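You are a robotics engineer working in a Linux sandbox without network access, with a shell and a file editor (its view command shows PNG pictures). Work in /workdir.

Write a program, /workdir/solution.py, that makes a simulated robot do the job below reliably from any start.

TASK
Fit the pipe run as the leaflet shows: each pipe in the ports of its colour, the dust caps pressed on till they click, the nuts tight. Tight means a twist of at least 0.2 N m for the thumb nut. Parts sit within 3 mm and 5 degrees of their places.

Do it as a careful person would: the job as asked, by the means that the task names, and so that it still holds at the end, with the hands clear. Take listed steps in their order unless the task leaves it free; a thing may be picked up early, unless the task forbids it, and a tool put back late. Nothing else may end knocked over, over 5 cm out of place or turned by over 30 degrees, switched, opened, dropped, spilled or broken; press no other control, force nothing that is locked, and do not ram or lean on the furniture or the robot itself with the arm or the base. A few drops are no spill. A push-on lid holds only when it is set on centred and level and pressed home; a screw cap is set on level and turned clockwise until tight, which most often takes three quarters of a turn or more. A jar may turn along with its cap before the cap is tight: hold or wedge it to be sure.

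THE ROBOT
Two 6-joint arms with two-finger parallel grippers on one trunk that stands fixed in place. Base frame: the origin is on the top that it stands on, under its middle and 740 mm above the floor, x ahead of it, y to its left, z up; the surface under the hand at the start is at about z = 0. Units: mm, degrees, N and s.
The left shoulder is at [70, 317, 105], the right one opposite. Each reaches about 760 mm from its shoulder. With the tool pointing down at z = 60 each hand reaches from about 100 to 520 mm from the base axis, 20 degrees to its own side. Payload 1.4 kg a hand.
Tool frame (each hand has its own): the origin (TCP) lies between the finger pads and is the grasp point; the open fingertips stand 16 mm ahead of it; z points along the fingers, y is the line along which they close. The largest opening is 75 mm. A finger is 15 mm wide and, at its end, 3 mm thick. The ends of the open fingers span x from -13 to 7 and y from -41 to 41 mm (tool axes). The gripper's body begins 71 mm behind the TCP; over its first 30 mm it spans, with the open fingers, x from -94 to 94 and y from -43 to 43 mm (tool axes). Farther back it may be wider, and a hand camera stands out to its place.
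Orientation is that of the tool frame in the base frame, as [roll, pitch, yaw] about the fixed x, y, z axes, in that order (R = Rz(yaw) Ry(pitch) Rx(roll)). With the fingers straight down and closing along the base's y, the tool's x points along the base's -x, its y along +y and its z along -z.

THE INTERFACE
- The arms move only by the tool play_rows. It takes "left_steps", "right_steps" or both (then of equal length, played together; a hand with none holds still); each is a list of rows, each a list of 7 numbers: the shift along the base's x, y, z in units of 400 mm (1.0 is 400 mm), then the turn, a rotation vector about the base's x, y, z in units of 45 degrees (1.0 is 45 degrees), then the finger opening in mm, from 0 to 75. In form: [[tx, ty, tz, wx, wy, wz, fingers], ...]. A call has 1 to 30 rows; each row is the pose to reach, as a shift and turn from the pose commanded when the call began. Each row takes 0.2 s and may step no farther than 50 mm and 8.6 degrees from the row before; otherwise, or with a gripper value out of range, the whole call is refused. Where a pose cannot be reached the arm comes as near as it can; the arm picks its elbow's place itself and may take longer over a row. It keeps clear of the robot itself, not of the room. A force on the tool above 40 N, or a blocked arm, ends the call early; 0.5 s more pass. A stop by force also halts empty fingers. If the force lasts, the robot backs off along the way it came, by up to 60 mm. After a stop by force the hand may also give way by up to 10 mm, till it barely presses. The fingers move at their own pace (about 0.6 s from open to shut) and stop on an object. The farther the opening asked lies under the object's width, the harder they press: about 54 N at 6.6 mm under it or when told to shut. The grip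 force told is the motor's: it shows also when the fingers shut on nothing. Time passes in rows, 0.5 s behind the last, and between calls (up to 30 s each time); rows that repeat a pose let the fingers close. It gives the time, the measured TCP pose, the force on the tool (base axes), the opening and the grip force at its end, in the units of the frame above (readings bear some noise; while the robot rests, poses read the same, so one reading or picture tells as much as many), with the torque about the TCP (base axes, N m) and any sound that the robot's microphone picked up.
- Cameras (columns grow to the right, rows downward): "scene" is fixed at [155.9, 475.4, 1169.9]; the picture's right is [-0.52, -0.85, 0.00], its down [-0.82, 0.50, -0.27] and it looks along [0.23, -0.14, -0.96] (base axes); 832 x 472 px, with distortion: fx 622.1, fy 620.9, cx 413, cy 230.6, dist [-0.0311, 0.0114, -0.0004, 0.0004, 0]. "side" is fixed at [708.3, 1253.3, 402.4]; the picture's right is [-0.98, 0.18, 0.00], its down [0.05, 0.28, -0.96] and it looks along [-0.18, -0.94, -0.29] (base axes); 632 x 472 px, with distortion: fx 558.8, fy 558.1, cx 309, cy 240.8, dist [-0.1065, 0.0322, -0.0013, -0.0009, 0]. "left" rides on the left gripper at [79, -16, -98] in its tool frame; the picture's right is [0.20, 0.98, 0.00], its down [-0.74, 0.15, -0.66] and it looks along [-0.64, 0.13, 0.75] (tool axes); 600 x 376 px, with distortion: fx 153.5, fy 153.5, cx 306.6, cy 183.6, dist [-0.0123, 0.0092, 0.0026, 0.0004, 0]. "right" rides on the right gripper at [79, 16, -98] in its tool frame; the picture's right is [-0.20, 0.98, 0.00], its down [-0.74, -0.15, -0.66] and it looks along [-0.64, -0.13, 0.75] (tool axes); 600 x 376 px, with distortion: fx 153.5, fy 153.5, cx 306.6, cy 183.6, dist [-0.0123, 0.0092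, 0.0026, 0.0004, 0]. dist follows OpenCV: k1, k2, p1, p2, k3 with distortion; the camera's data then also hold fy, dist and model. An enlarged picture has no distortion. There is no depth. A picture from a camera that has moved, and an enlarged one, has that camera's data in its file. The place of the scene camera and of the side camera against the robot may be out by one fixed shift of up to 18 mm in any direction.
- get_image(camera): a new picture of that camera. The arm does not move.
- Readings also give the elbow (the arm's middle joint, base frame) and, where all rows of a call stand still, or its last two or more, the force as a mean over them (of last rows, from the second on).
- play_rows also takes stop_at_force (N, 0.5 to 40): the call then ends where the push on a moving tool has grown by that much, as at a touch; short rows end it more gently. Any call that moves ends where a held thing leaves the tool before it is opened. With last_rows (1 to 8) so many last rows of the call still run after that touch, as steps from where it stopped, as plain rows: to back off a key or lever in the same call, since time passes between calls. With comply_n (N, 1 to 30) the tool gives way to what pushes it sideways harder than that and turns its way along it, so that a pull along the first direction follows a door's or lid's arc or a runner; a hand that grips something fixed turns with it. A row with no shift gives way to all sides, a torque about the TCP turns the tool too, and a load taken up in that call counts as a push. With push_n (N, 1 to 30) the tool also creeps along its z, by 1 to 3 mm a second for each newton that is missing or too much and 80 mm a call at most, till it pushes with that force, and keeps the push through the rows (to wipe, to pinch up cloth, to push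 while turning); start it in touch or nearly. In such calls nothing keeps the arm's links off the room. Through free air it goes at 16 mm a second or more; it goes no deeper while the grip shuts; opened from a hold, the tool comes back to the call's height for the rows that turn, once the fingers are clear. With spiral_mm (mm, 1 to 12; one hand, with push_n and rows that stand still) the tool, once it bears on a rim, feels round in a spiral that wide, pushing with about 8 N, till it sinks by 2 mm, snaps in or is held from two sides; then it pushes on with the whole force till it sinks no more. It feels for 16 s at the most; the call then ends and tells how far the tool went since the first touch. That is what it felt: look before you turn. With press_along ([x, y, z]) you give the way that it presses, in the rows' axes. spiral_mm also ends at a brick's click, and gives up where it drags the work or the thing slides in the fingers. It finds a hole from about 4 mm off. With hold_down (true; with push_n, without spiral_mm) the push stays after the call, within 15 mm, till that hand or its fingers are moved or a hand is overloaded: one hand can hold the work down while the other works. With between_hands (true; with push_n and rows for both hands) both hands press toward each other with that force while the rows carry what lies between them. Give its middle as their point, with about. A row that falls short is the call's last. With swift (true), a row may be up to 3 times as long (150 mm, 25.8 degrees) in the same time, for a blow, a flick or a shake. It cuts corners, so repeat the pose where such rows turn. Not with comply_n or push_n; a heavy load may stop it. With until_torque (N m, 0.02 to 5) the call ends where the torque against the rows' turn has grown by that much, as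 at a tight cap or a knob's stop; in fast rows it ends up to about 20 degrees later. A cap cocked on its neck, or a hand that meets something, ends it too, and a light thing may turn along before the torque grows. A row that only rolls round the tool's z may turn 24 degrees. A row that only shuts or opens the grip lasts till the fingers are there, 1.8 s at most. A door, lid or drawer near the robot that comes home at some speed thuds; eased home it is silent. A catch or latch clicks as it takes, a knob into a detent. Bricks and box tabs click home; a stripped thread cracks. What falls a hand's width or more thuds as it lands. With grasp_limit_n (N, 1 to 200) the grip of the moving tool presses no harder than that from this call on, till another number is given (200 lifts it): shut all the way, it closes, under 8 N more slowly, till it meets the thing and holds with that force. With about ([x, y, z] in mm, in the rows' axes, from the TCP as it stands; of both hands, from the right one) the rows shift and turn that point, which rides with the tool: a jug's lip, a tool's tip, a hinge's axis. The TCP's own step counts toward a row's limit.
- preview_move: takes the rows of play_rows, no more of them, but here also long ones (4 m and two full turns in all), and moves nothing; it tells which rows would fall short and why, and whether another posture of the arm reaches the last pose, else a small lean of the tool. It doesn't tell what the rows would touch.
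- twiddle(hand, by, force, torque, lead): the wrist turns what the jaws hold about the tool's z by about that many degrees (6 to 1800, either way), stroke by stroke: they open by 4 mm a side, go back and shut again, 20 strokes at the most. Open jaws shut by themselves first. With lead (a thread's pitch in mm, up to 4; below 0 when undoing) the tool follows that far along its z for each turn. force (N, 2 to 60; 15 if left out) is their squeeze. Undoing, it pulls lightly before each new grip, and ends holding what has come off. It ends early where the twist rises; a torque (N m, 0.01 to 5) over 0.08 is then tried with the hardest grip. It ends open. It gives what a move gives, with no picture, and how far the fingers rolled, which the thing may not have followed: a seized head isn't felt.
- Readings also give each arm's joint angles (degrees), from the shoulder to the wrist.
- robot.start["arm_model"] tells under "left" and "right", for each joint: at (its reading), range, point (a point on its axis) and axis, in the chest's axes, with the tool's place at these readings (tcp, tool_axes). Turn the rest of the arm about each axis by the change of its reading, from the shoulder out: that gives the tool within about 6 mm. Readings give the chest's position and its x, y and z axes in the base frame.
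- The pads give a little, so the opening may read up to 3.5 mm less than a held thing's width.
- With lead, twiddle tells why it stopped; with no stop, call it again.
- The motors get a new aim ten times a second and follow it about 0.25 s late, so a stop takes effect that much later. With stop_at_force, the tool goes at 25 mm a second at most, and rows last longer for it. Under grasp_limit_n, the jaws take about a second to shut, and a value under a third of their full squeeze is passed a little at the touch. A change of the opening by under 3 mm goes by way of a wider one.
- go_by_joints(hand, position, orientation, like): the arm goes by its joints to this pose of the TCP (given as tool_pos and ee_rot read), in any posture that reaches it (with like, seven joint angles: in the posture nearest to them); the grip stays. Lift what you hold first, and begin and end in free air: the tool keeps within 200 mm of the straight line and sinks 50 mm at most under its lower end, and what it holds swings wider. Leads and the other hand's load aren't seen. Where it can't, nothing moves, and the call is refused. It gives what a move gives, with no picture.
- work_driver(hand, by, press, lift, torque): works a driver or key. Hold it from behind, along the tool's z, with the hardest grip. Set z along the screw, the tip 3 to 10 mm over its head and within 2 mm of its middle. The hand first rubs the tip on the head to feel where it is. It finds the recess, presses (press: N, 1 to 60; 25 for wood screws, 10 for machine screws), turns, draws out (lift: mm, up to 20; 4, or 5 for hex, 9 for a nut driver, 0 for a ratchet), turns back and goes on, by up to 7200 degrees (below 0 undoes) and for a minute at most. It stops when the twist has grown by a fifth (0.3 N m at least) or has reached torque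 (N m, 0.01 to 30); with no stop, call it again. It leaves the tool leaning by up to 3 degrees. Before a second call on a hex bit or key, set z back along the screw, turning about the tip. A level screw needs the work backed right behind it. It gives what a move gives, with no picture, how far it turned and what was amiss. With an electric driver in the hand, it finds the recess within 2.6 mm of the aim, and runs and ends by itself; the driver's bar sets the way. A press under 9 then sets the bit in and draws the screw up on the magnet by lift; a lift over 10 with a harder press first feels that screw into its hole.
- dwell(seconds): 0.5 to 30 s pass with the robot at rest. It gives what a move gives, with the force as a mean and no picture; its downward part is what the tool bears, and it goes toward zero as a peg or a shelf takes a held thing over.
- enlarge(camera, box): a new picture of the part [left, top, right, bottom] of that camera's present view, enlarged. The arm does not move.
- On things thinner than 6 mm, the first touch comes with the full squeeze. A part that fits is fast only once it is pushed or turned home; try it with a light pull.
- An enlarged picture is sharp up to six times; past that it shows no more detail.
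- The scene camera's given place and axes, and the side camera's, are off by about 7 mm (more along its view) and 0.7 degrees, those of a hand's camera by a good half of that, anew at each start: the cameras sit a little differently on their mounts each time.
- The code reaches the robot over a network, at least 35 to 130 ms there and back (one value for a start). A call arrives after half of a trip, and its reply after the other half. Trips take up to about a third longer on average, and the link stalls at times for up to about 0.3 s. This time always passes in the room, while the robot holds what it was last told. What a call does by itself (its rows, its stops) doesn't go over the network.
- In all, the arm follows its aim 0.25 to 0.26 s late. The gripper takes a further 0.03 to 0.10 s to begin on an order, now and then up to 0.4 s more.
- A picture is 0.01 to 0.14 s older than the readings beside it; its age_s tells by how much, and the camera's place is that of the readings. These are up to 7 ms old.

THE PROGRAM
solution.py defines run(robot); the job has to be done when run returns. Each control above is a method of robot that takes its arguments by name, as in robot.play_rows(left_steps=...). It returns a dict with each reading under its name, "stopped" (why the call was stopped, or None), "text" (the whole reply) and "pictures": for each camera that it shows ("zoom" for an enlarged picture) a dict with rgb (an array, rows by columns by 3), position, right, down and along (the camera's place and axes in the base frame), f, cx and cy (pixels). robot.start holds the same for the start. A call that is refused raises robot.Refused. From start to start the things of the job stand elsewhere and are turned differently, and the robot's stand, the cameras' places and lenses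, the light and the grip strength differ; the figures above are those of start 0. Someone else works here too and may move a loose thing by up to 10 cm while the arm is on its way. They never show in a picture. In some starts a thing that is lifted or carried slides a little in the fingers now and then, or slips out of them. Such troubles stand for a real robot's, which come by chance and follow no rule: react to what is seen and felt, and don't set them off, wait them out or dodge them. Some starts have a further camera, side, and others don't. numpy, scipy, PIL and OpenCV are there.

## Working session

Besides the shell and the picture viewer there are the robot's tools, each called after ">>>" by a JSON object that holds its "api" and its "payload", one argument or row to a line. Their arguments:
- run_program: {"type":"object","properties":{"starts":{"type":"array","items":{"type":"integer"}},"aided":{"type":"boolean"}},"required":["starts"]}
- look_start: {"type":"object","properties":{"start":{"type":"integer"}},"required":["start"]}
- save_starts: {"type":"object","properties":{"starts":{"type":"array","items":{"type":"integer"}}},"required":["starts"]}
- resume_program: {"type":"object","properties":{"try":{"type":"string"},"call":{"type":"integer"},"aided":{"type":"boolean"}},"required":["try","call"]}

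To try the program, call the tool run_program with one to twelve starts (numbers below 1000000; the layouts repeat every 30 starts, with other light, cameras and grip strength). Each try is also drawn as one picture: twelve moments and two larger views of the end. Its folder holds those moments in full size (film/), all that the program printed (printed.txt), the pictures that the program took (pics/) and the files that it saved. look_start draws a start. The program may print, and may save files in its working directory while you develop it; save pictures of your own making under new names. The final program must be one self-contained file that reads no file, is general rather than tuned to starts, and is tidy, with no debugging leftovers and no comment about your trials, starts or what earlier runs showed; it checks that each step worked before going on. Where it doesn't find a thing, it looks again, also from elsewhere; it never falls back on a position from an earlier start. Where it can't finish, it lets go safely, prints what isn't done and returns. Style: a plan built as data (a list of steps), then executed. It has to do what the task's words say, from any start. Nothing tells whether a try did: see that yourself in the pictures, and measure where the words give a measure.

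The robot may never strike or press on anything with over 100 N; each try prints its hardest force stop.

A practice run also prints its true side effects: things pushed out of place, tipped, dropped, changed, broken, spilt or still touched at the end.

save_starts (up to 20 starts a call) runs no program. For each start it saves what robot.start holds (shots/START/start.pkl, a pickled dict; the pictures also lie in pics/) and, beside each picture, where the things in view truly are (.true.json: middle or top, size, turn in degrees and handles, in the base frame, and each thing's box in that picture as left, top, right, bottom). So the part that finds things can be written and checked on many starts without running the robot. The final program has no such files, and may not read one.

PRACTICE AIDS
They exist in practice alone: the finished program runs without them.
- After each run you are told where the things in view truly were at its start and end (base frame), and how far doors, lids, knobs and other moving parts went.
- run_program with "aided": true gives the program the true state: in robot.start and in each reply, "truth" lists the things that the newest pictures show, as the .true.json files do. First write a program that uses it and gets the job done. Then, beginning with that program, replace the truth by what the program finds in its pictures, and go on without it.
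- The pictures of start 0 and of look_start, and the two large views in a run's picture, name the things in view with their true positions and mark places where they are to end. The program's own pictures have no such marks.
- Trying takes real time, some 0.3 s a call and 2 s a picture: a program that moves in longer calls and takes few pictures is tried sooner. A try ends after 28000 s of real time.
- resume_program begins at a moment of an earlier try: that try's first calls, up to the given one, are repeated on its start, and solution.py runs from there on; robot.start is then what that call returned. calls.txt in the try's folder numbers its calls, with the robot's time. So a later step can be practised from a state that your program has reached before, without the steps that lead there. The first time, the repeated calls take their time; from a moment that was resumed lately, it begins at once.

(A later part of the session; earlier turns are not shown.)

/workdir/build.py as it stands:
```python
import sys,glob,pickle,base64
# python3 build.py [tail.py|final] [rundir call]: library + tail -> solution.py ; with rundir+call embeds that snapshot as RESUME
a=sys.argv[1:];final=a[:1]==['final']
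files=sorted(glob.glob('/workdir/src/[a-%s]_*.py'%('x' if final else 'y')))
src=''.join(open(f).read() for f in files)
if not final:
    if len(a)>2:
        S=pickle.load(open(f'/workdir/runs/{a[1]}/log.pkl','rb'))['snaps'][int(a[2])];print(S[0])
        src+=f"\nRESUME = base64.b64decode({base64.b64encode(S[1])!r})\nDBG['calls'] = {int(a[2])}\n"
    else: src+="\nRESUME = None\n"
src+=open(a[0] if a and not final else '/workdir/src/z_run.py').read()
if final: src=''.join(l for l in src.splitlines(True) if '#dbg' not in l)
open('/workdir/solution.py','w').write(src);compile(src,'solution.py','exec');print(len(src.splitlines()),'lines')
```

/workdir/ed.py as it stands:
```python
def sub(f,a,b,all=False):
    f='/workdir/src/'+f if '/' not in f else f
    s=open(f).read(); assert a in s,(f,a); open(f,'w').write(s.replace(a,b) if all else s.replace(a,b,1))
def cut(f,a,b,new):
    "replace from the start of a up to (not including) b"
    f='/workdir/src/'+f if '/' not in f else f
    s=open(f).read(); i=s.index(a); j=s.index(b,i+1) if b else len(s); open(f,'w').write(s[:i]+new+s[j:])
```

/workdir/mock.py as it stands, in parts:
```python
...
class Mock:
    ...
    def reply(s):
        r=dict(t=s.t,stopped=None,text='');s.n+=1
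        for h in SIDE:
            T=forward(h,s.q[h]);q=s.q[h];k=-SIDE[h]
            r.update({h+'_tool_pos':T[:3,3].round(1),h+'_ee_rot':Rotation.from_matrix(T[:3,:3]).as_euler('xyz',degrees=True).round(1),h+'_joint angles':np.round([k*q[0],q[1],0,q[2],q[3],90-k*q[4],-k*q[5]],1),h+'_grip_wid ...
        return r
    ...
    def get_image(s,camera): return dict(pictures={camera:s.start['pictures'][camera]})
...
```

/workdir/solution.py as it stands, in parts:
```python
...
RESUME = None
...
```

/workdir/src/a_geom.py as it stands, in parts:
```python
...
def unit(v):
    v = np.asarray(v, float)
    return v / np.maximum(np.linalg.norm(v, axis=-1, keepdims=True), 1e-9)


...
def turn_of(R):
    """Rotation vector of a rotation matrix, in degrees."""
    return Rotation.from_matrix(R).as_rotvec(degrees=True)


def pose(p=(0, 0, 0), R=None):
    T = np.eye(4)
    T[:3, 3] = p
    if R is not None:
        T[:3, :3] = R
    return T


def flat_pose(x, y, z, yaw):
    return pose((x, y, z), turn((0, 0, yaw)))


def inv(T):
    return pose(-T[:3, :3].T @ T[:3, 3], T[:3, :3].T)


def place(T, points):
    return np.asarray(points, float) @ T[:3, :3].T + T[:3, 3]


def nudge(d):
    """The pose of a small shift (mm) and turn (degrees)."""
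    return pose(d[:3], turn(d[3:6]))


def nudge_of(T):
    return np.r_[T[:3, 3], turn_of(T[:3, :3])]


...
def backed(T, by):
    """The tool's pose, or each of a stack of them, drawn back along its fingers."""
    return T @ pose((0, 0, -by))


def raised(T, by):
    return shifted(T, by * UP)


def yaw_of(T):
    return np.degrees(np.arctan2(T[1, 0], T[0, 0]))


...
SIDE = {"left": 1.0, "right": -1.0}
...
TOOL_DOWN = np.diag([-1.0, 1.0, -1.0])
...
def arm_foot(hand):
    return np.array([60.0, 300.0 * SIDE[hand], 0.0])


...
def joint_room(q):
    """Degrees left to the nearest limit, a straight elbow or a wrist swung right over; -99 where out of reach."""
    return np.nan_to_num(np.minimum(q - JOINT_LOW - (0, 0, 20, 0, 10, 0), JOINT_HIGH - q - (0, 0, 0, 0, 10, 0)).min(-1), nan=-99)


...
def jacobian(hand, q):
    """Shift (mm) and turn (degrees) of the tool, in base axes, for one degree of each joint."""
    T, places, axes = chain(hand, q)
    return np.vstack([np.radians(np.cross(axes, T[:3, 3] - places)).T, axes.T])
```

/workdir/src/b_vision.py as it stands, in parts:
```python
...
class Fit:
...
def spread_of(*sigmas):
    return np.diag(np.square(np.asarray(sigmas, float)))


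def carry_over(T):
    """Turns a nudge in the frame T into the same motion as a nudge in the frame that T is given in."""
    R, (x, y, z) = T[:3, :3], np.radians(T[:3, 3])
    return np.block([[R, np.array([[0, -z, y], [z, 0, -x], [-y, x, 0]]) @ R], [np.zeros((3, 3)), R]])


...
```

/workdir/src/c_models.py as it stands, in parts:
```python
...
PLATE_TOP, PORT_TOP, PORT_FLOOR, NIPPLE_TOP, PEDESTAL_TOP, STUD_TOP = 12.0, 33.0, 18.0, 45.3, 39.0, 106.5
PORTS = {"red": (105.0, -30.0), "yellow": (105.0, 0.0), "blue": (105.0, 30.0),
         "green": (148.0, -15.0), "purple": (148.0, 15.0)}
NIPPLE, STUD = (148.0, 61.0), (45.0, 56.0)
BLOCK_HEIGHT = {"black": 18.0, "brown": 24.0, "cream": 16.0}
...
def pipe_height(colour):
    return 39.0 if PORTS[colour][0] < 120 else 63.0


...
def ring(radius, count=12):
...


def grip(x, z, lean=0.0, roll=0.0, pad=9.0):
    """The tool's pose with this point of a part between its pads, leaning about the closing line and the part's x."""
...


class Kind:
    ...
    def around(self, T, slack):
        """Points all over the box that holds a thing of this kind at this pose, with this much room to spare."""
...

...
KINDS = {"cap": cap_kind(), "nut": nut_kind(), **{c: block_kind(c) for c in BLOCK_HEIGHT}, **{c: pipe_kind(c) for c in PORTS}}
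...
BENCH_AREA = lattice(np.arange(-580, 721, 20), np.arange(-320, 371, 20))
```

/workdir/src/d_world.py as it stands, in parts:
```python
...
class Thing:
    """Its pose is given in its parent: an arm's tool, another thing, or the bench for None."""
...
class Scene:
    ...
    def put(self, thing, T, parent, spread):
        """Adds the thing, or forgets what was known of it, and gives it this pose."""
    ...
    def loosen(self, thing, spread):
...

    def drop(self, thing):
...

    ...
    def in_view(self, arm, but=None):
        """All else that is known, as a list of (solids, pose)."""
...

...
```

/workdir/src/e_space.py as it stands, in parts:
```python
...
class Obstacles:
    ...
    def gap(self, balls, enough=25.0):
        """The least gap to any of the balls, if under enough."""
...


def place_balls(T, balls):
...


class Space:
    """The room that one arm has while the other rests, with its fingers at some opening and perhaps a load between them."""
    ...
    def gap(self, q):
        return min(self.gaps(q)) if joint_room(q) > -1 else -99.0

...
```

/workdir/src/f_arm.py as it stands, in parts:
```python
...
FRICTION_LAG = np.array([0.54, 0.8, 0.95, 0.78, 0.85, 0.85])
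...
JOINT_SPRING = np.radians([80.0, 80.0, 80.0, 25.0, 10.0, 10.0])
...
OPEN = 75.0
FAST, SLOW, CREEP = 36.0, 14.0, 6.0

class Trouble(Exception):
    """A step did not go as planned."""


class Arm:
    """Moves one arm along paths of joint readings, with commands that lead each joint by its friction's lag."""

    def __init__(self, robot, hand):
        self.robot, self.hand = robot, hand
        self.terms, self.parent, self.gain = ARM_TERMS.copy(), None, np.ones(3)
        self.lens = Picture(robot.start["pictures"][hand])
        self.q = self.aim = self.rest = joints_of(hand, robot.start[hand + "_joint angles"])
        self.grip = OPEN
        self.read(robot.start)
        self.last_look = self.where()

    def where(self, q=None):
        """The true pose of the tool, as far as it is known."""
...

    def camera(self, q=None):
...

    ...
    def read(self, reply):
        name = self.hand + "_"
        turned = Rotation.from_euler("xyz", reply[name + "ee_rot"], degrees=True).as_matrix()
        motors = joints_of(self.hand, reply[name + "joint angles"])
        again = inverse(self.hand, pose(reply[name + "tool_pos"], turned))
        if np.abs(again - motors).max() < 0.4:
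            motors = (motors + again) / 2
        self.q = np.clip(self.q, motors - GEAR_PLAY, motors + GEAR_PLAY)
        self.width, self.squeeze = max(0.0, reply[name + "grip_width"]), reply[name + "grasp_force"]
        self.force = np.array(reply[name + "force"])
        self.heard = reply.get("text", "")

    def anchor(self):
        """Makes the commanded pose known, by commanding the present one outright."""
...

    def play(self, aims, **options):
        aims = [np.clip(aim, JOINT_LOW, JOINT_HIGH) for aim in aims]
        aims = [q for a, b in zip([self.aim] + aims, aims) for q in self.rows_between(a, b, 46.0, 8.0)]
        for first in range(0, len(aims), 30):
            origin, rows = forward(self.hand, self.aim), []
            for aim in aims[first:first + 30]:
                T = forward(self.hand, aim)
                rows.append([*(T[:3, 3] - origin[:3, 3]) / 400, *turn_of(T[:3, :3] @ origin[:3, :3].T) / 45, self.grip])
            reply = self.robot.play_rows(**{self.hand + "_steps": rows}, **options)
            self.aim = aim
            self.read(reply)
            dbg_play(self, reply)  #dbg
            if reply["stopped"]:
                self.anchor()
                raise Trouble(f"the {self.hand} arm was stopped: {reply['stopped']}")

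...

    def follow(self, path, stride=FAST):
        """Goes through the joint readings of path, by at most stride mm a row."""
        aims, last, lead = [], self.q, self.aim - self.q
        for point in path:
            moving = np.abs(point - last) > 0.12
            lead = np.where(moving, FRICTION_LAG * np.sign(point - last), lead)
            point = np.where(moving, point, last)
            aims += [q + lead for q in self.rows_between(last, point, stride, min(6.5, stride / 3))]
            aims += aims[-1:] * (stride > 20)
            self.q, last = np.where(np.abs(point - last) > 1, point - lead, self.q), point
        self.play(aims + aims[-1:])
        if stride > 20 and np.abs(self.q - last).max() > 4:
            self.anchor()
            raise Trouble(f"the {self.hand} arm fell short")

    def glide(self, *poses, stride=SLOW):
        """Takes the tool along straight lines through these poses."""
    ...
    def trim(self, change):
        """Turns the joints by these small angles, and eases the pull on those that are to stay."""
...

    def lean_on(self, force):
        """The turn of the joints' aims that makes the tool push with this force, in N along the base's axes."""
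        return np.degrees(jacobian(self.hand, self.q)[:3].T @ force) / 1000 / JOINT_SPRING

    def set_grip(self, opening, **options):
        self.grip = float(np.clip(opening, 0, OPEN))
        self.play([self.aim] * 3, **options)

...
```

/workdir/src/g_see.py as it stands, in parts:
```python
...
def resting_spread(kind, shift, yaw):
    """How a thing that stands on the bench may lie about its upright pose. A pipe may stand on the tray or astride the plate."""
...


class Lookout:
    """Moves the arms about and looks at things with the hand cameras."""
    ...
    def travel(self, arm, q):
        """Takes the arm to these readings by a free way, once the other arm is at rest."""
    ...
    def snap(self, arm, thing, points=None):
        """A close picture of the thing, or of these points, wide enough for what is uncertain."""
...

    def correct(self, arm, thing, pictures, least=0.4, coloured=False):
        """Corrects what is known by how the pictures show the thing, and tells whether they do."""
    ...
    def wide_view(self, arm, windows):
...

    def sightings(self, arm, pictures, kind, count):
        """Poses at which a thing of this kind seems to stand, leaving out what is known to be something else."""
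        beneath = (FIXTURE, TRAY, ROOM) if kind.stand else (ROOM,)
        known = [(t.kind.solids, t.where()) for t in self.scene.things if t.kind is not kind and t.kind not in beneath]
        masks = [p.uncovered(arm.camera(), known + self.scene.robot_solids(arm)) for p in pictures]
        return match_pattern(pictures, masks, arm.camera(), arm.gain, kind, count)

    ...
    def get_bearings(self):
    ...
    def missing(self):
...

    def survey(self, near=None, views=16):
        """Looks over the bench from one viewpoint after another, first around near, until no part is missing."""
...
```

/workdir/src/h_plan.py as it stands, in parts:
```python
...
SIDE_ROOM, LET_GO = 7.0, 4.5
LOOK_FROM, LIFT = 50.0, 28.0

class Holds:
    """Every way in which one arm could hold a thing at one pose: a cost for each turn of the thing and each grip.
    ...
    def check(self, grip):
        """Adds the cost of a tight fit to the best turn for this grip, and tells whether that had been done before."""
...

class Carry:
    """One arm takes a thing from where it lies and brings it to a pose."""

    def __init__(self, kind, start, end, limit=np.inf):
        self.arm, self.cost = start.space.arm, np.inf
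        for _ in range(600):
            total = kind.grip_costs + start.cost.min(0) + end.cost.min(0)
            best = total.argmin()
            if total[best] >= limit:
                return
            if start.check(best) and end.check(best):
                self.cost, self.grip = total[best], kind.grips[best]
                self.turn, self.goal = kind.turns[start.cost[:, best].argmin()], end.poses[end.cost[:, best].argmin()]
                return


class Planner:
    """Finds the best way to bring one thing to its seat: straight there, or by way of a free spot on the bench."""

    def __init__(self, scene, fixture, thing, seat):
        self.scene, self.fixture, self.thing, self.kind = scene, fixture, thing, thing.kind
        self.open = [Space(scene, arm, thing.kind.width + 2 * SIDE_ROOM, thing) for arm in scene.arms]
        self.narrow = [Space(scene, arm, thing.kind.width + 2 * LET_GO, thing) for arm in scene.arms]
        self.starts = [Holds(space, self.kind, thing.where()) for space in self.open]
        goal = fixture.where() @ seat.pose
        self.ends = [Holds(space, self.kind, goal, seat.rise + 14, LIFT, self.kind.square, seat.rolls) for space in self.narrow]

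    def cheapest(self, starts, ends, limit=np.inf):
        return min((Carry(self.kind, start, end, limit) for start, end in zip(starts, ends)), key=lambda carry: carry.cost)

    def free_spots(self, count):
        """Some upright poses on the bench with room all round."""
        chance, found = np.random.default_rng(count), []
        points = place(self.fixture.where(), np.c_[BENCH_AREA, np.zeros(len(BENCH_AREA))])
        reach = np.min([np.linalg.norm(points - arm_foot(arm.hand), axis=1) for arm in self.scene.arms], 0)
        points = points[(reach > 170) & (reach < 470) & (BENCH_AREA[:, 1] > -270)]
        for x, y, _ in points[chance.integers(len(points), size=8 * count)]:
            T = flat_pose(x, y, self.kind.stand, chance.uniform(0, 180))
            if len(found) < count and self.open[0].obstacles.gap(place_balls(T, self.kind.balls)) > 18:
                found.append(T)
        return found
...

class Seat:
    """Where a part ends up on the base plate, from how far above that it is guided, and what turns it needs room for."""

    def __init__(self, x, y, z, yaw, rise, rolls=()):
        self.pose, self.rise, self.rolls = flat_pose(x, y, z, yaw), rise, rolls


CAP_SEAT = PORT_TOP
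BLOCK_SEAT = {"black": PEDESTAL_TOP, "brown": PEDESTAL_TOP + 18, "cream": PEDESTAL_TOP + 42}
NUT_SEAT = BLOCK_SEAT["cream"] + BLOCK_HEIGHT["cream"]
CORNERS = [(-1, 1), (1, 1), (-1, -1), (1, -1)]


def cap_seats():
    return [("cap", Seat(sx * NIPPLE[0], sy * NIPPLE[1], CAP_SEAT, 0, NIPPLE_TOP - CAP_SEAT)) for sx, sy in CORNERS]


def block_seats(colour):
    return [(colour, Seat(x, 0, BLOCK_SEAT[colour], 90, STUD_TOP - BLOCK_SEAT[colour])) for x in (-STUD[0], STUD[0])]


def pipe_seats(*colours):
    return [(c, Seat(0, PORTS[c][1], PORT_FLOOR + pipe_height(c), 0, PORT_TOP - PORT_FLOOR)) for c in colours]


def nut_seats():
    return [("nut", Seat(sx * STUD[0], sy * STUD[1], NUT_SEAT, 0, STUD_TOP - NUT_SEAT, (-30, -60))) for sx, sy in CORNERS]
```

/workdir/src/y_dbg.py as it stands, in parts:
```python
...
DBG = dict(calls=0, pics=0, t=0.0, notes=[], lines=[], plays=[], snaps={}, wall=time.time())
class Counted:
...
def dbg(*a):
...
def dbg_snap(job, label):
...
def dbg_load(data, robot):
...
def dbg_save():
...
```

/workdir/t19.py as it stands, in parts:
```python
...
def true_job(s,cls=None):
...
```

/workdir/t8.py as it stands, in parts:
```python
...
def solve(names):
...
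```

```bash
cd /workdir; cat > /tmp/p2.py <<'E'
import sys; sys.path.insert(0,'/workdir')
from ed import *
# ---- arm
sub('f_arm.py','''class Trouble(Exception):
    """A step did not go as planned."""
''','''class Trouble(Exception):
    """A step did not go as planned."""


class Stopped(Trouble):
    """The robot ended a move early."""
''')
sub('f_arm.py',"        self.grip = OPEN\n","        self.grip, self.sounds = OPEN, []\n")
sub('f_arm.py','''        self.heard = reply.get("text", "")\n''','''        self.sounds += [line for line in reply.get("text", "").splitlines() if line.startswith("heard")]\n''')
sub('f_arm.py','''raise Trouble(f"the {self.hand} arm was stopped: {reply['stopped']}")''','''dbg("STOPPED", reply["stopped"], self.force, self.width)  #dbg
                raise Stopped(f"the {self.hand} arm was stopped: {reply['stopped']}")''')
sub('f_arm.py',"def follow(self, path, stride=FAST):","def follow(self, path, stride=FAST, **options):")
sub('f_arm.py',"self.play(aims + aims[-1:])","self.play(aims + aims[-1:], **options)")
cut('f_arm.py','    def lean_on','    def set_grip','''    def lead_for(self, push=0.0, twist=0.0):
        """How far each joint's aim must lead for the tool to push down (N) and to twist clockwise (N m) that hard."""
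        rates = jacobian(self.hand, self.q)
        return -(np.degrees(rates[2]) / 1000 * push + rates[5] * twist) / JOINT_SPRING

    def bear(self, push=0.0, twist=0.0):
        """Pushes and twists from where the tool is, on top of what the joints' friction takes."""
        lead = self.lead_for(push, twist)
        aim = self.q + lead + 0.8 * FRICTION_LAG * np.clip(lead / 0.4, -1, 1)
        self.play([(2 * self.aim + aim) / 3, (self.aim + 2 * aim) / 3, aim, aim])

    def push(self):
        """About how hard the tool pushes down, by how far the shoulder trails its aim."""
        return (self.aim[1] - self.q[1] - FRICTION_LAG[1]) / self.lead_for(1.0)[1]

''')
sub('e_space.py','''        return min(self.gaps(q)) if joint_room(q) > -1 else -99.0''','''        """The room for travel, for which a third of the height over the bench counts."""
        return np.multiply(self.gaps(q), (1, 1 / 3)).min() if joint_room(q) > -1 else -99.0''')
sub('g_see.py','''known = [(t.kind.solids, t.where()) for t in self.scene.things if t.kind is not kind and t.kind not in beneath]''',
'''known = [(t.kind.solids, t.where()) for t in self.scene.things if t.kind not in beneath and (t.kind is not kind or t.parent)]''')
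# ---- planner
cut('h_plan.py','class Carry:','class Seat:','''class Carry:
    """One arm takes a thing from where it lies and brings it to a pose."""

    def __init__(self, thing, start, end, limit=np.inf):
        self.thing, self.arm, self.cost, kind = thing, start.space.arm, np.inf, thing.kind
        for _ in range(600):
            total = kind.grip_costs + start.cost.min(0) + end.cost.min(0)
            best = total.argmin()
            if total[best] >= limit:
                return
            if start.check(best) and end.check(best):
                self.cost, self.grip = total[best], kind.grips[best]
                self.turn, self.goal = kind.turns[start.cost[:, best].argmin()], end.poses[end.cost[:, best].argmin()]
                return


class Planner:
    """Finds the best way to bring one thing to its seat: straight there, or by way of a free spot on the bench."""

    def __init__(self, scene, fixture, thing, seat):
        self.scene, self.fixture, self.thing, self.kind = scene, fixture, thing, thing.kind
        self.open = [Space(scene, arm, thing.kind.width + 2 * SIDE_ROOM, thing) for arm in scene.arms]
        narrow = [Space(scene, arm, thing.kind.width + 2 * LET_GO, thing) for arm in scene.arms]
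        self.starts = [Holds(space, self.kind, thing.where()) for space in self.open]
        goal = fixture.where() @ seat.pose
        self.ends = [Holds(space, self.kind, goal, seat.rise + HOVER, LIFT, self.kind.square, seat.rolls) for space in narrow]
        self.direct = self.cheapest(self.starts, self.ends)

    def cheapest(self, starts, ends, limit=np.inf):
        return min((Carry(self.thing, start, end, limit) for start, end in zip(starts, ends)), key=lambda carry: carry.cost)

    def free_spots(self, count):
        """Some upright poses on the bench with room all round."""
        chance, found = np.random.default_rng(count), []
        points = place(self.fixture.where(), np.c_[BENCH_AREA, np.zeros(len(BENCH_AREA))])
        reach = np.min([np.linalg.norm(points - arm_foot(arm.hand), axis=1) for arm in self.scene.arms], 0)
        points = points[(reach > 170) & (reach < 470) & (BENCH_AREA[:, 1] > -270)]
        for x, y, _ in points[chance.integers(len(points), size=8 * count)]:
            T = flat_pose(x, y, self.kind.stand, chance.uniform(0, 180))
            if len(found) < count and self.open[0].obstacles.gap(place_balls(T, self.kind.balls)) > 18:
                found.append(T)
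        return found

    def relay(self):
        """The first of two carries by way of a free spot, or None where that is no better than going straight."""
        first, limit = None, self.direct.cost - 7
        for count in (60, 240):
            if limit < 4 or (count > 60 and np.isfinite(limit)):
                break
            for T in self.free_spots(count):
                between = [Holds(space, self.kind, T) for space in self.open]
                onward = self.cheapest(between, self.ends, limit - 1)
                there = self.cheapest(self.starts, between, limit - onward.cost) if onward.cost < limit else onward
                if there.cost + onward.cost < limit:
                    first, limit = there, there.cost + onward.cost
        return first


def best_carry(scene, fixture, things, seat):
    """The carry to do now with one of these things, and whether it ends at the seat."""
    for planner in sorted((Planner(scene, fixture, thing, seat) for thing in things), key=lambda p: p.direct.cost):
        relay = planner.relay()
        dbg("plan", planner.kind.name, "direct", planner.direct.arm.hand, planner.direct.cost, "relay", relay and (relay.arm.hand, relay.cost))  #dbg
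        if relay or np.isfinite(planner.direct.cost):
            return relay or planner.direct, relay is None
    raise Trouble(f"no way found to bring the {things[0].kind.name} to its place")


def best_stroke(space, nut, centre):
    """The grip and the falling yaws of the longest stroke, leaning little, with which the arm can turn the nut at this pose."""
    yaws, best, most = np.arange(360.0, -360.0, -6.0), None, 0.0
    for grip_pose, cost in sorted(zip(nut.kind.grips, nut.kind.grip_costs), key=lambda each: each[1]):
        if most > LONGEST_STROKE / (1 + cost / 3):
            break
        joints = space.arm.joints(centre @ np.array([flat_pose(0, 0, 0, yaw) for yaw in yaws[:60]]) @ grip_pose)
        free = np.tile([joint_room(q) > 2.5 and space.gaps(q)[0] > 3 for q in joints], 2)
        first = 0
        for k in range(1, len(yaws)):
            if not (free[k] and free[k - 1]) or np.abs(joints[k % 60] - joints[(k - 1) % 60]).max() > 20:
                first = k
            worth = min(yaws[first] - yaws[k], LONGEST_STROKE) / (1 + cost / 3)
            if worth > most:
                best, most = (grip_pose, yaws[first:k + 1]), worth
    if best is None:
        raise Trouble("no room to turn the thumb nut")
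    return best


''')
sub('h_plan.py',"LOOK_FROM, LIFT = 50.0, 28.0","LOOK_FROM, LIFT, HOVER = 50.0, 28.0, 14.0\nLONGEST_STROKE = 198.0")
cut('h_plan.py','class Seat:',None,'''class Seat:
    """Where a part ends up on the base plate, from how far above that it is guided, and what turns it needs room for."""

    def __init__(self, part, x, y, z, yaw, top, rolls=()):
        self.kind, self.pose, self.rolls = KINDS[part], flat_pose(x, y, z, yaw), rolls
        self.rise = top - place(self.pose, self.kind.tips)[0, 2]


BLOCK_SEAT = {"black": PEDESTAL_TOP, "brown": PEDESTAL_TOP + 18, "cream": PEDESTAL_TOP + 42}
NUT_SEAT = BLOCK_SEAT["cream"] + BLOCK_HEIGHT["cream"]
CORNERS = [(-1, 1), (1, 1), (-1, -1), (1, -1)]


def cap_seats():
    return [Seat("cap", sx * NIPPLE[0], sy * NIPPLE[1], PORT_TOP, 0, NIPPLE_TOP) for sx, sy in CORNERS]


def block_seats(colour):
    return [Seat(colour, x, 0, BLOCK_SEAT[colour], 90, STUD_TOP) for x in (-STUD[0], STUD[0])]


def pipe_seats(*colours):
    return [Seat(c, 0, PORTS[c][1], PORT_FLOOR + pipe_height(c), 0, PORT_TOP) for c in colours]


def nut_seats():
    return [Seat("nut", sx * STUD[0], sy * STUD[1], NUT_SEAT, 0, STUD_TOP, (-30, -60)) for sx, sy in CORNERS]
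''')
E
python3 /tmp/p2.py
cat > src/i_skills.py <<'E'


# ---------------------------------------------------------------- handling the parts

PADS = np.array([(0.0, -6.0, 9.0), (0.0, 6.0, 9.0)])
JOINT_COARSENESS = np.array([30, 0.3, 4, 0.3, 0.3, 0.1])
SEARCH = np.vstack([np.zeros((2, 2)), ring(1.5, 4), ring(2.6, 6)])


class Lost(Trouble):
    """A thing is not where it was believed to be."""


def close_in(arm, errors, weight):
    """One small move that lessens errors(q), rows of x, y and z in mm, made with the joints that are best at it."""
    now = errors(arm.q)
    rates = np.stack([(errors(arm.q + 0.1 * joint) - now) / 0.1 for joint in np.eye(6)], -1)
    A, b = (rates * np.array(weight)[:, None]).reshape(-1, 6), -(now * weight).ravel()
    arm.trim(np.linalg.solve(A.T @ A + np.diag(JOINT_COARSENESS ** 2), A.T @ b))


class Handling:
    """One carry as it is done: the arm takes the thing, and sets it down or guides it onto its seat."""

    def __init__(self, lookout, carry):
        self.lookout, self.scene, self.fixture = lookout, lookout.scene, lookout.fixture
        self.carry, self.arm, self.thing, self.kind = carry, carry.arm, carry.thing, carry.thing.kind
        self.goal = inv(self.fixture.where()) @ carry.goal

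    def grasp_pose(self):
        return self.thing.where() @ self.carry.turn @ self.carry.grip

    def pick_up(self):
        arm, thing, kind = self.arm, self.thing, self.kind
        arm.set_grip(kind.width + 2 * SIDE_ROOM)
        self.lookout.travel(arm, arm.joints(backed(self.grasp_pose(), LOOK_FROM)))
        for _ in range(3):
            self.scene.loosen(thing, resting_spread(kind, 3, 1.5) * (1, 1, 0.1, 0.3, 0.1, 1))
            if not self.lookout.correct(arm, thing, [self.lookout.snap(arm, thing)], coloured=True):
                raise Lost(f"the {kind.name} is not where it was")
            if np.linalg.norm(backed(self.grasp_pose(), LOOK_FROM)[:3, 3] - arm.where()[:3, 3]) < 6:
                break
            arm.glide(backed(self.grasp_pose(), LOOK_FROM))
        self.grasp(self.grasp_pose(), self.carry.grip)
        arm.glide(raised(arm.where(), LIFT), stride=CREEP)

    def reach(self, tool):
        """Brings the open fingers to this pose, from behind it."""
        arm = self.arm
        behind = np.linalg.norm(tool[:3, 3] - arm.where()[:3, 3])
        arm.glide(backed(tool, 0.6 * behind), tool, stride=10)
        for _ in range(5):
            miss = (place(arm.where(), PADS) - place(tool, PADS)).mean(0)
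            dbg("grasp miss", miss, "push", arm.push())  #dbg
            if abs(miss[2]) < 1.2 and np.linalg.norm(miss) < 2.5 or arm.push() > 6:
                break
            close_in(arm, lambda q: place(arm.where(q), PADS) - place(tool, PADS), (0.7, 0.7, 0.7))
        if np.linalg.norm(miss) > 5:
            raise Lost(f"something is in the way of the fingers at the {self.kind.name}")

    def grasp(self, tool, grip_pose):
        arm, kind = self.arm, self.kind
        self.reach(tool)
        off = nudge_of(inv(arm.where()) @ tool) * (1, 0, 1, kind.stand > 0, 1, 0)
        arm.set_grip(0)
        dbg("closed", arm.width, arm.squeeze, "off", off)  #dbg
        if not self.holding():
            raise Lost(f"the fingers missed the {kind.name}")
        held = nudge(off) @ inv(grip_pose)
        self.scene.put(self.thing, held, arm, np.zeros((6, 6)))
        self.scene.loosen(self.thing, self.play_in_grip(1.0, 1.2) + spread_of(0, 0, 0, 2.5 * (kind.stand > 0), 0, 0))

    def holding(self):
        return abs(self.arm.width - self.kind.width + 1) < 3.5

    def play_in_grip(self, shift, swing):
        """The spread of a thing that may have slid this far between the pads, and swung about the closing line."""
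        to_thing = carry_over(inv(self.thing.pose) @ pose(PADS.mean(0)))
        return to_thing @ spread_of(shift, 0.3, 0.8 * shift, 0.5, swing, 0.5) @ to_thing.T

    def check_hold(self):
        """Looks at how the thing sits in the fingers, and tells whether it has slid."""
        arm, thing = self.arm, self.thing
        if not self.holding():
            raise Lost(f"the {self.kind.name} slipped out")
        pictures, before = [self.lookout.snap(arm, thing, thing.kind.around(thing.where(), 8))], thing.where()
        loose = self.play_in_grip(4, 5)
        fit = fit_body(pictures, arm.camera(), self.kind.solids, before, loose, self.scene.in_view(arm, thing))
        moves = place(fit.pose, self.kind.tips) - place(before, self.kind.tips)
        across = np.linalg.norm(np.cross(moves, unit(place(before, self.kind.tips) - arm.camera()[:3, 3])), axis=1).max()
        slid = fit.support > 0.3 and across > 1.5
        dbg("hold", "across", across, "sup", fit.support, nudge_of(inv(before) @ fit.pose), "SLID" * int(slid))  #dbg
        if slid:
            self.scene.put(thing, inv(arm.where()) @ fit.pose, arm, self.play_in_grip(2, 2))
        self.lookout.correct(arm, thing, pictures, 0.25)
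        return slid

    def misses(self, q=None):
        """How far each tip of the held thing lies from where it is to end, in the goal's axes."""
        return place(inv(self.fixture.where() @ self.goal) @ self.arm.where(q) @ self.thing.pose, self.kind.tips) - self.kind.tips

    def height(self):
        return self.misses()[:, 2].max()

    def tool_at(self, height, yaw=0.0):
        return self.fixture.where() @ self.goal @ flat_pose(0, 0, height, yaw) @ inv(self.thing.pose)

    def take_aim(self):
        """Looks at the held thing and at its seat."""
        arm, at = self.arm, self.fixture.where() @ self.goal
        slid = self.check_hold()
        points = np.vstack([self.kind.around(at, 45), self.kind.around(self.thing.where(), 5)])
        if not self.lookout.correct(arm, self.fixture, [self.lookout.snap(arm, self.fixture, points)], 0.3):
            raise Trouble("the base plate does not show where it should")
        return slid

    def step_to(self, height, aside=(0.0, 0.0)):
        close_in(self.arm, lambda q: self.misses(q) - (*aside, height), (1.0, 1.0, 0.5))
        dbg("step", height, "miss", self.misses().ravel(), "lag", self.arm.aim - self.arm.q, "F", self.arm.force, "push", self.arm.push())  #dbg

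    def enter(self, rise, depth):
        """Sets the tips over their holes or pins and lowers them in by depth. Where they land on a rim, it tries beside that."""
        arm = self.arm
        self.check_hold()
        self.lookout.travel(arm, arm.joints(self.tool_at(rise + HOVER)))
        for height in (HOVER, 5):
            if self.take_aim() or height == HOVER:
                arm.glide(self.tool_at(rise + 6), stride=CREEP)
        for aside in SEARCH:
            for _ in range(5):
                if np.abs(self.misses()[:, :2] - aside).max() < 0.4 and self.height() < rise + 4:
                    break
                self.step_to(min(rise + 2.5, self.misses()[:, 2].mean()), aside)
            for _ in range(12):
                self.step_to(self.misses()[:, 2].mean() - 2, aside)
                if self.height() < rise - depth:
                    return
                if arm.push() > 4.5:
                    break
            dbg("ON RIM", aside, self.misses().ravel())  #dbg
            self.take_aim()
            if depth < 0:
                return
            arm.glide(self.tool_at(rise + 5), stride=CREEP)
            self.take_aim()
        raise Trouble(f"the {self.kind.name} does not go on")

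    def lower(self):
        """Slides the thing down its guides to just above its seat."""
        stalls = 0
        while self.height() > 6:
            before = self.height()
            self.arm.glide(self.tool_at(max(2.0, before - 20)), stride=CREEP)
            dbg("lower", self.misses().ravel(), "push", self.arm.push())  #dbg
            stalls += self.height() > before - 2
            if stalls > 3:
                raise Trouble(f"the {self.kind.name} jams")

    def press(self, forces, click=False):
        """Presses the thing home, harder each time, until it clicks or, with no click to wait for, until it is down."""
        self.arm.sounds.clear()
        for force in forces:
            self.arm.bear(force)
            dbg("press", force, self.misses().ravel(), "F", self.arm.force, "push", self.arm.push(), self.arm.sounds)  #dbg
            if any("snap" in sound or "click" in sound for sound in self.arm.sounds) if click else self.height() < 1.2:
                return True
        return False

    def let_go(self):
        self.scene.put(self.thing, self.goal, self.fixture, spread_of(0.4, 0.4, 0.7, 0.3, 0.3, 0.3))
        self.arm.bear(0)
        self.arm.set_grip(self.kind.width + 2 * LET_GO)

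    def gap_to_seat(self, above=0.0):
        """Draws back, and sees how far the thing stands above its seat. It is expected about this far above."""
        arm, thing = self.arm, self.thing
        arm.glide(backed(arm.where(), LIFT))
        self.scene.put(thing, raised(self.goal, above), self.fixture, spread_of(0.4, 0.4, 3, 1, 1, 0.3))
        self.lookout.correct(arm, self.fixture, [self.lookout.snap(arm, self.fixture, self.kind.around(thing.where(), 45))], 0.3)
        if not self.lookout.correct(arm, thing, [self.lookout.snap(arm, thing)], 0.35):
            raise Lost(f"the {self.kind.name} is not on its seat")
        gaps = place(inv(self.goal) @ thing.pose, self.kind.tips)[:, 2] - self.kind.tips[:, 2]
        dbg("SEATED", self.kind.name, gaps)  #dbg
        return gaps.max()

    def push_on(self, seat, click=False):
        self.enter(seat.rise, 4)
        for _ in range(3):
            self.lower()
            home = self.press((4, 8, 12, 18, 26) if click else (3, 6, 10), click)
            held = self.thing.pose
            self.let_go()
            if self.gap_to_seat() < 2 and (home or not click):
                return
            self.grasp(self.thing.where() @ inv(held), inv(held))
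        raise Trouble(f"the {self.kind.name} does not go home")

    def turn_nut(self, path):
        """Turns the held nut along these tool poses, and tells whether it came tight."""
        arm = self.arm
        try:
            arm.follow(list(arm.joints(np.array(path))), 24.0 - 4.1, until_torque=0.35)
        except Stopped as stop:
            if "torque" not in str(stop) and "twist" not in str(stop):
                raise
            return True
        return False

    def screw_on(self, seat):
        arm, nut = self.arm, self.thing
        self.enter(seat.rise, -1.5)
        for force in (3, 4):
            arm.bear(force)
            dbg("nut rests", self.misses().ravel(), arm.push(), arm.sounds)  #dbg
        for yaw in (-20, -40, -60):
            arm.follow([arm.joints(self.tool_at(self.height() - 2, yaw))], SLOW)
            dbg("nut turned", yaw, self.misses().ravel(), arm.push(), arm.aim - arm.q, arm.sounds)  #dbg
            self.lookout.snap(arm, nut)
        before = self.height()
        arm.bear(-5)
        dbg("nut pulled", self.height() - before, arm.force)  #dbg
        arm.bear(0)
        dbg_snap(self.lookout, "nut held")  #dbg
        raise KeyError

    def set_down(self):
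        arm, thing, kind = self.arm, self.thing, self.kind
        self.check_hold()
        self.lookout.travel(arm, arm.joints(self.tool_at(LIFT)))
        self.check_hold()
        arm.glide(self.tool_at(LIFT - 10), self.tool_at(2), stride=CREEP)
        for _ in range(10):
            self.step_to(self.misses()[:, 2].mean() - 2)
            if arm.push() > 2:
                break
        T = thing.where()
        dbg("set down", self.misses().ravel())  #dbg
        self.scene.put(thing, flat_pose(*T[:2, 3], kind.stand, yaw_of(T)), None, resting_spread(kind, 2, 1))
        arm.bear(0)
        arm.set_grip(kind.width + 2 * SIDE_ROOM)
        arm.glide(backed(arm.where(), LOOK_FROM))


class Fitter(Lookout):
    """Fits the parts one after another, and picks up again after what goes wrong."""

    def fill(self, seat, skill):
        """Brings a part to this seat and makes it fast there."""
        for _ in range(6):
            handling = None
            try:
                loose = [part for part in self.parts if part.kind is seat.kind and part.parent is None and part in self.scene.things]
                if not loose:
                    self.survey()
                    continue
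                carry, final = best_carry(self.scene, self.fixture, loose, seat)
                dbg("carry", carry.arm.hand, turn_of(carry.grip[:3, :3] @ TOOL_DOWN), carry.grip[:3, 3], "from", carry.thing.where()[:3, 3].round(), "to", carry.goal[:3, 3].round())  #dbg
                handling = Handling(self, carry)
                handling.pick_up()
                if final:
                    return skill(handling, seat)
                handling.set_down()
            except Trouble as trouble:
                dbg("TROUBLE", type(trouble).__name__, trouble)  #dbg
                if handling is None:
                    raise
                self.recover(handling)
        raise Trouble(f"the {seat.kind.name} could not be fitted")

    def recover(self, handling):
        arm, thing = handling.arm, handling.thing
        last = thing.where()[:3, 3]
        if thing.parent is arm and handling.holding():
            raise Trouble("still holding")
        self.scene.drop(thing)
        thing.parent = None
        arm.set_grip(thing.kind.width + 2 * LET_GO)
        arm.glide(raised(arm.where(), LIFT))
        self.wide_view(arm, [(0, 0, 600, 376)])
        arm.robot.get_image(camera="scene")  #dbg
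        self.survey(last, 5)
        if self.missing():
            raise Trouble("not found again")
E
cat > src/z_run.py <<'E'


# ---------------------------------------------------------------- the job

def press_on(handling, seat):
    handling.push_on(seat, click=True)


PLAN = [
    ("press the dust caps on", cap_seats(), press_on),
    ("lay the black blocks", block_seats("black"), Handling.push_on),
    ("plug in the short pipes", pipe_seats("yellow", "blue", "red"), Handling.push_on),
    ("lay the brown blocks", block_seats("brown"), Handling.push_on),
    ("plug in the long pipes", pipe_seats("purple", "green"), Handling.push_on),
    ("lay the cream blocks", block_seats("cream"), Handling.push_on),
    ("tighten the thumb nuts", nut_seats(), Handling.screw_on),
]


def run(robot):
    robot = Counted(robot)  #dbg
    todo = [(seat, skill) for _, seats, skill in PLAN for seat in seats]
    try:
        if RESUME:
            job = dbg_load(RESUME, robot)
        else:
            job = Fitter(robot)
            job.parts, job.done = [Thing(seat.kind, np.eye(4)) for seat, _ in todo], 0
            job.get_bearings()
            job.survey()
        for seat, skill in todo[job.done:]:
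            dbg_snap(job, f"{job.done} {seat.kind.name}")
            job.fill(seat, skill)
            job.done += 1
    except Exception:
        print(traceback.format_exc()[-300:])
    print(job.done, DBG['t'], DBG['pics'], time.time() - DBG['wall'])
    dbg_save()
E
cat > t21.py <<'E'
# dry run of the skills with the kinematic mock and vision switched off
from t19 import *
exec(open('src/z_run.py').read())
real_fit=fit_body
fit_body=lambda p,c,s,g,*a,**k: Fit(g,np.eye(6),1.,50.)
import t19,dev;dev.fit_body=fit_body
for s in map(int,sys.argv[1:]):
    job=true_job(s,Fitter);m=job.arms[0].robot._robot
    for a in job.arms: m.q[a.hand]=a.q.copy();a.anchor()
    Lookout.correct=lambda *a,**k:True
    pr=m.play_rows
    def play_rows(**k):
        r=pr(**k)
        for h in SIDE:
            if r[h+'_grip_width']==0: r[h+'_grip_width']=m.cur.width-1
        r['text']='heard: snap';return r
    m.play_rows=play_rows;os.chdir('/tmp');t0=time.time()
    try:
      for _,seats,skill in PLAN:
        for seat in seats:
            if any(p.kind is seat.kind and p.parent is None for p in job.parts): m.cur=seat.kind;job.fill(seat,skill)
    except Exception: print(traceback.format_exc()[-900:])
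    open('/tmp/dry.txt','w').write('\n'.join(DBG['lines']));print(s,m.t,m.n,time.time()-t0,[l[:150] for l in DBG['lines'] if 'TROUBLE' in l or 'RIM' in l][:5]);DBG['lines'].clear();os.chdir('/workdir')
E
python3 t21.py 2 0; head -30 /tmp/dry.txt | cut -c1-200
```

```text
Traceback (most recent call last):
  File "/workdir/t21.py", line 21, in <module>
    if any(p.kind is seat.kind and p.parent is None for p in job.parts): m.cur=seat.kind;job.fill(seat,skill)
                                                                                         ~~~~~~~~^^^^^^^^^^^^
  File "/workdir/src/i_skills.py", line 261, in fill
    return skill(handling, seat)
  File "/workdir/src/i_skills.py", line 224, in screw_on
    raise KeyError
KeyError

2 541.7999999999945 331 22.762995958328247 []
Traceback (most recent call last):
  File "/workdir/t21.py", line 21, in <module>
    if any(p.kind is seat.kind and p.parent is None for p in job.parts): m.cur=seat.kind;job.fill(seat,skill)
                                                                                         ~~~~~~~~^^^^^^^^^^^^
  File "/workdir/src/i_skills.py", line 261, in fill
    return skill(handling, seat)
  File "/workdir/src/i_skills.py", line 224, in screw_on
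    raise KeyError
KeyError

0 663.2000000000139 416 34.56099724769592 []
[441 0s] plan dust cap direct left inf relay (left 4.14)
[441 0s] carry left [0. 8. 0.] [ 1.25  0.   20.96] from [122. 374.   0.] to [245. 264.   0.]
[446 7s] grasp miss [-0.52 -0.1  -0.36] push -0.17
[447 8s] closed 17.00 0 off [ 0.06 -0.   -0.36  0.    0.    0.  ]
[449 10s] hold across 0.00 sup 1.00 [0. 0. 0. 0. 0. 0.] 
[453 17s] hold across 0.00 sup 1.00 [0. 0. 0. 0. 0. 0.] 
[455 20s] step -0.30 miss [ 0.14  0.39 -0.3 ] lag [-0.31  0.81  0.54 -0.72 -0.69  0.77] F [0 0 0] push 0.05
[456 21s] step -2.30 miss [-0.15  0.3  -2.3 ] lag [-0.31  0.77  0.54 -0.73 -0.78  0.81] F [0 0 0] push -0.26
[457 23s] step -4.30 miss [-0.16  0.1  -4.13] lag [-0.31  0.78  0.54 -0.78 -0.81  0.84] F [0 0 0] push -0.15
[458 24s] step -6.13 miss [ 0.19  0.12 -6.17] lag [-0.31  0.77  0.54 -0.73 -0.51  0.5 ] F [0 0 0] push -0.26
[459 25s] step -8.17 miss [-0.06  0.1  -8.03] lag [-0.31  0.78  0.54 -0.75 -0.51  0.49] F [0 0 0] push -0.16
[460 26s] step -10.03 miss [ -0.18   0.09 -10.04] lag [-0.31  0.74  0.54 -0.77 -0.51  0.49] F [0 0 0] push -0.50
[461 27s] step -12.04 miss [  0.17   0.11 -11.9 ] lag [-0.31  0.78  0.54 -0.75 -0.51  0.49] F [0 0 0] push -0.18
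[462 29s] step -13.90 miss [ -0.15   0.09 -13.84] lag [-0.31  0.76  0.54 -0.78 -0.51  0.48] F [0 0 0] push -0.34
[463 30s] step -15.84 miss [  0.18   0.1  -15.7 ] lag [-0.31  0.8   0.54 -0.76 -0.51  0.47] F [0 0 0] push -0.02
[464 31s] step -17.70 miss [ -0.04   0.07 -17.72] lag [-0.31  0.77  0.54 -0.75 -0.51  0.47] F [0 0 0] push -0.26
[464 31s] set down [ -0.04   0.07 -17.72]
[467 36s] plan dust cap direct left 8.79 relay None
[467 36s] carry left [  0. -32.   0.] [-4.77  0.   21.78] from [245. 264.   0.] to [633. 396.  33.]
[473 45s] grasp miss [-0.42 -0.12 -0.52] push -0.25
[474 46s] closed 17.00 0 off [-0.64  0.   -0.21  0.   -0.04 -0.  ]
[476 48s] hold across 0.00 sup 1.00 [0. 0. 0. 0. 0. 0.] 
[480 55s] hold across 0.00 sup 1.00 [0. 0. 0. 0. 0. 0.] 
[483 56s] hold across 0.00 sup 1.00 [0. 0. 0. 0. 0. 0.] 
[485 57s] step 14.80 miss [ 0.28 -0.71 17.27] lag [ 0.32  0.75  0.68 -0.74  0.81 -0.82] F [0 0 0] push -0.11
[486 59s] step 14.80 miss [ 0.1   0.06 14.63] lag [ 0.32  0.71  0.61 -0.47  0.81 -0.79] F [0 0 0] push -0.22
[487 60s] step 12.63 miss [-0.1   0.04 12.61] lag [ 0.32  0.71  0.57 -0.47  0.51 -0.5 ] F [0 0 0] push -0.22
[488 61s] step 10.61 miss [-0.3   0.02 10.6 ] lag [ 0.32  0.72  0.57 -0.54  0.51 -0.49] F [0 0 0] push -0.20
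[489 62s] step 8.60 miss [-0.62 -0.02  8.66] lag [ 0.32  0.77  0.53 -0.66  0.51 -0.49] F [0 0 0] push -0.07
[490 63s] step 6.66 miss [-0.32  0.01  6.72] lag [ 0.32  0.8   0.51 -0.72  0.51 -0.49] F [0 0 0] push -0.00
```

```bash
cd /workdir; python3 build.py
```

```text
1981 lines
```

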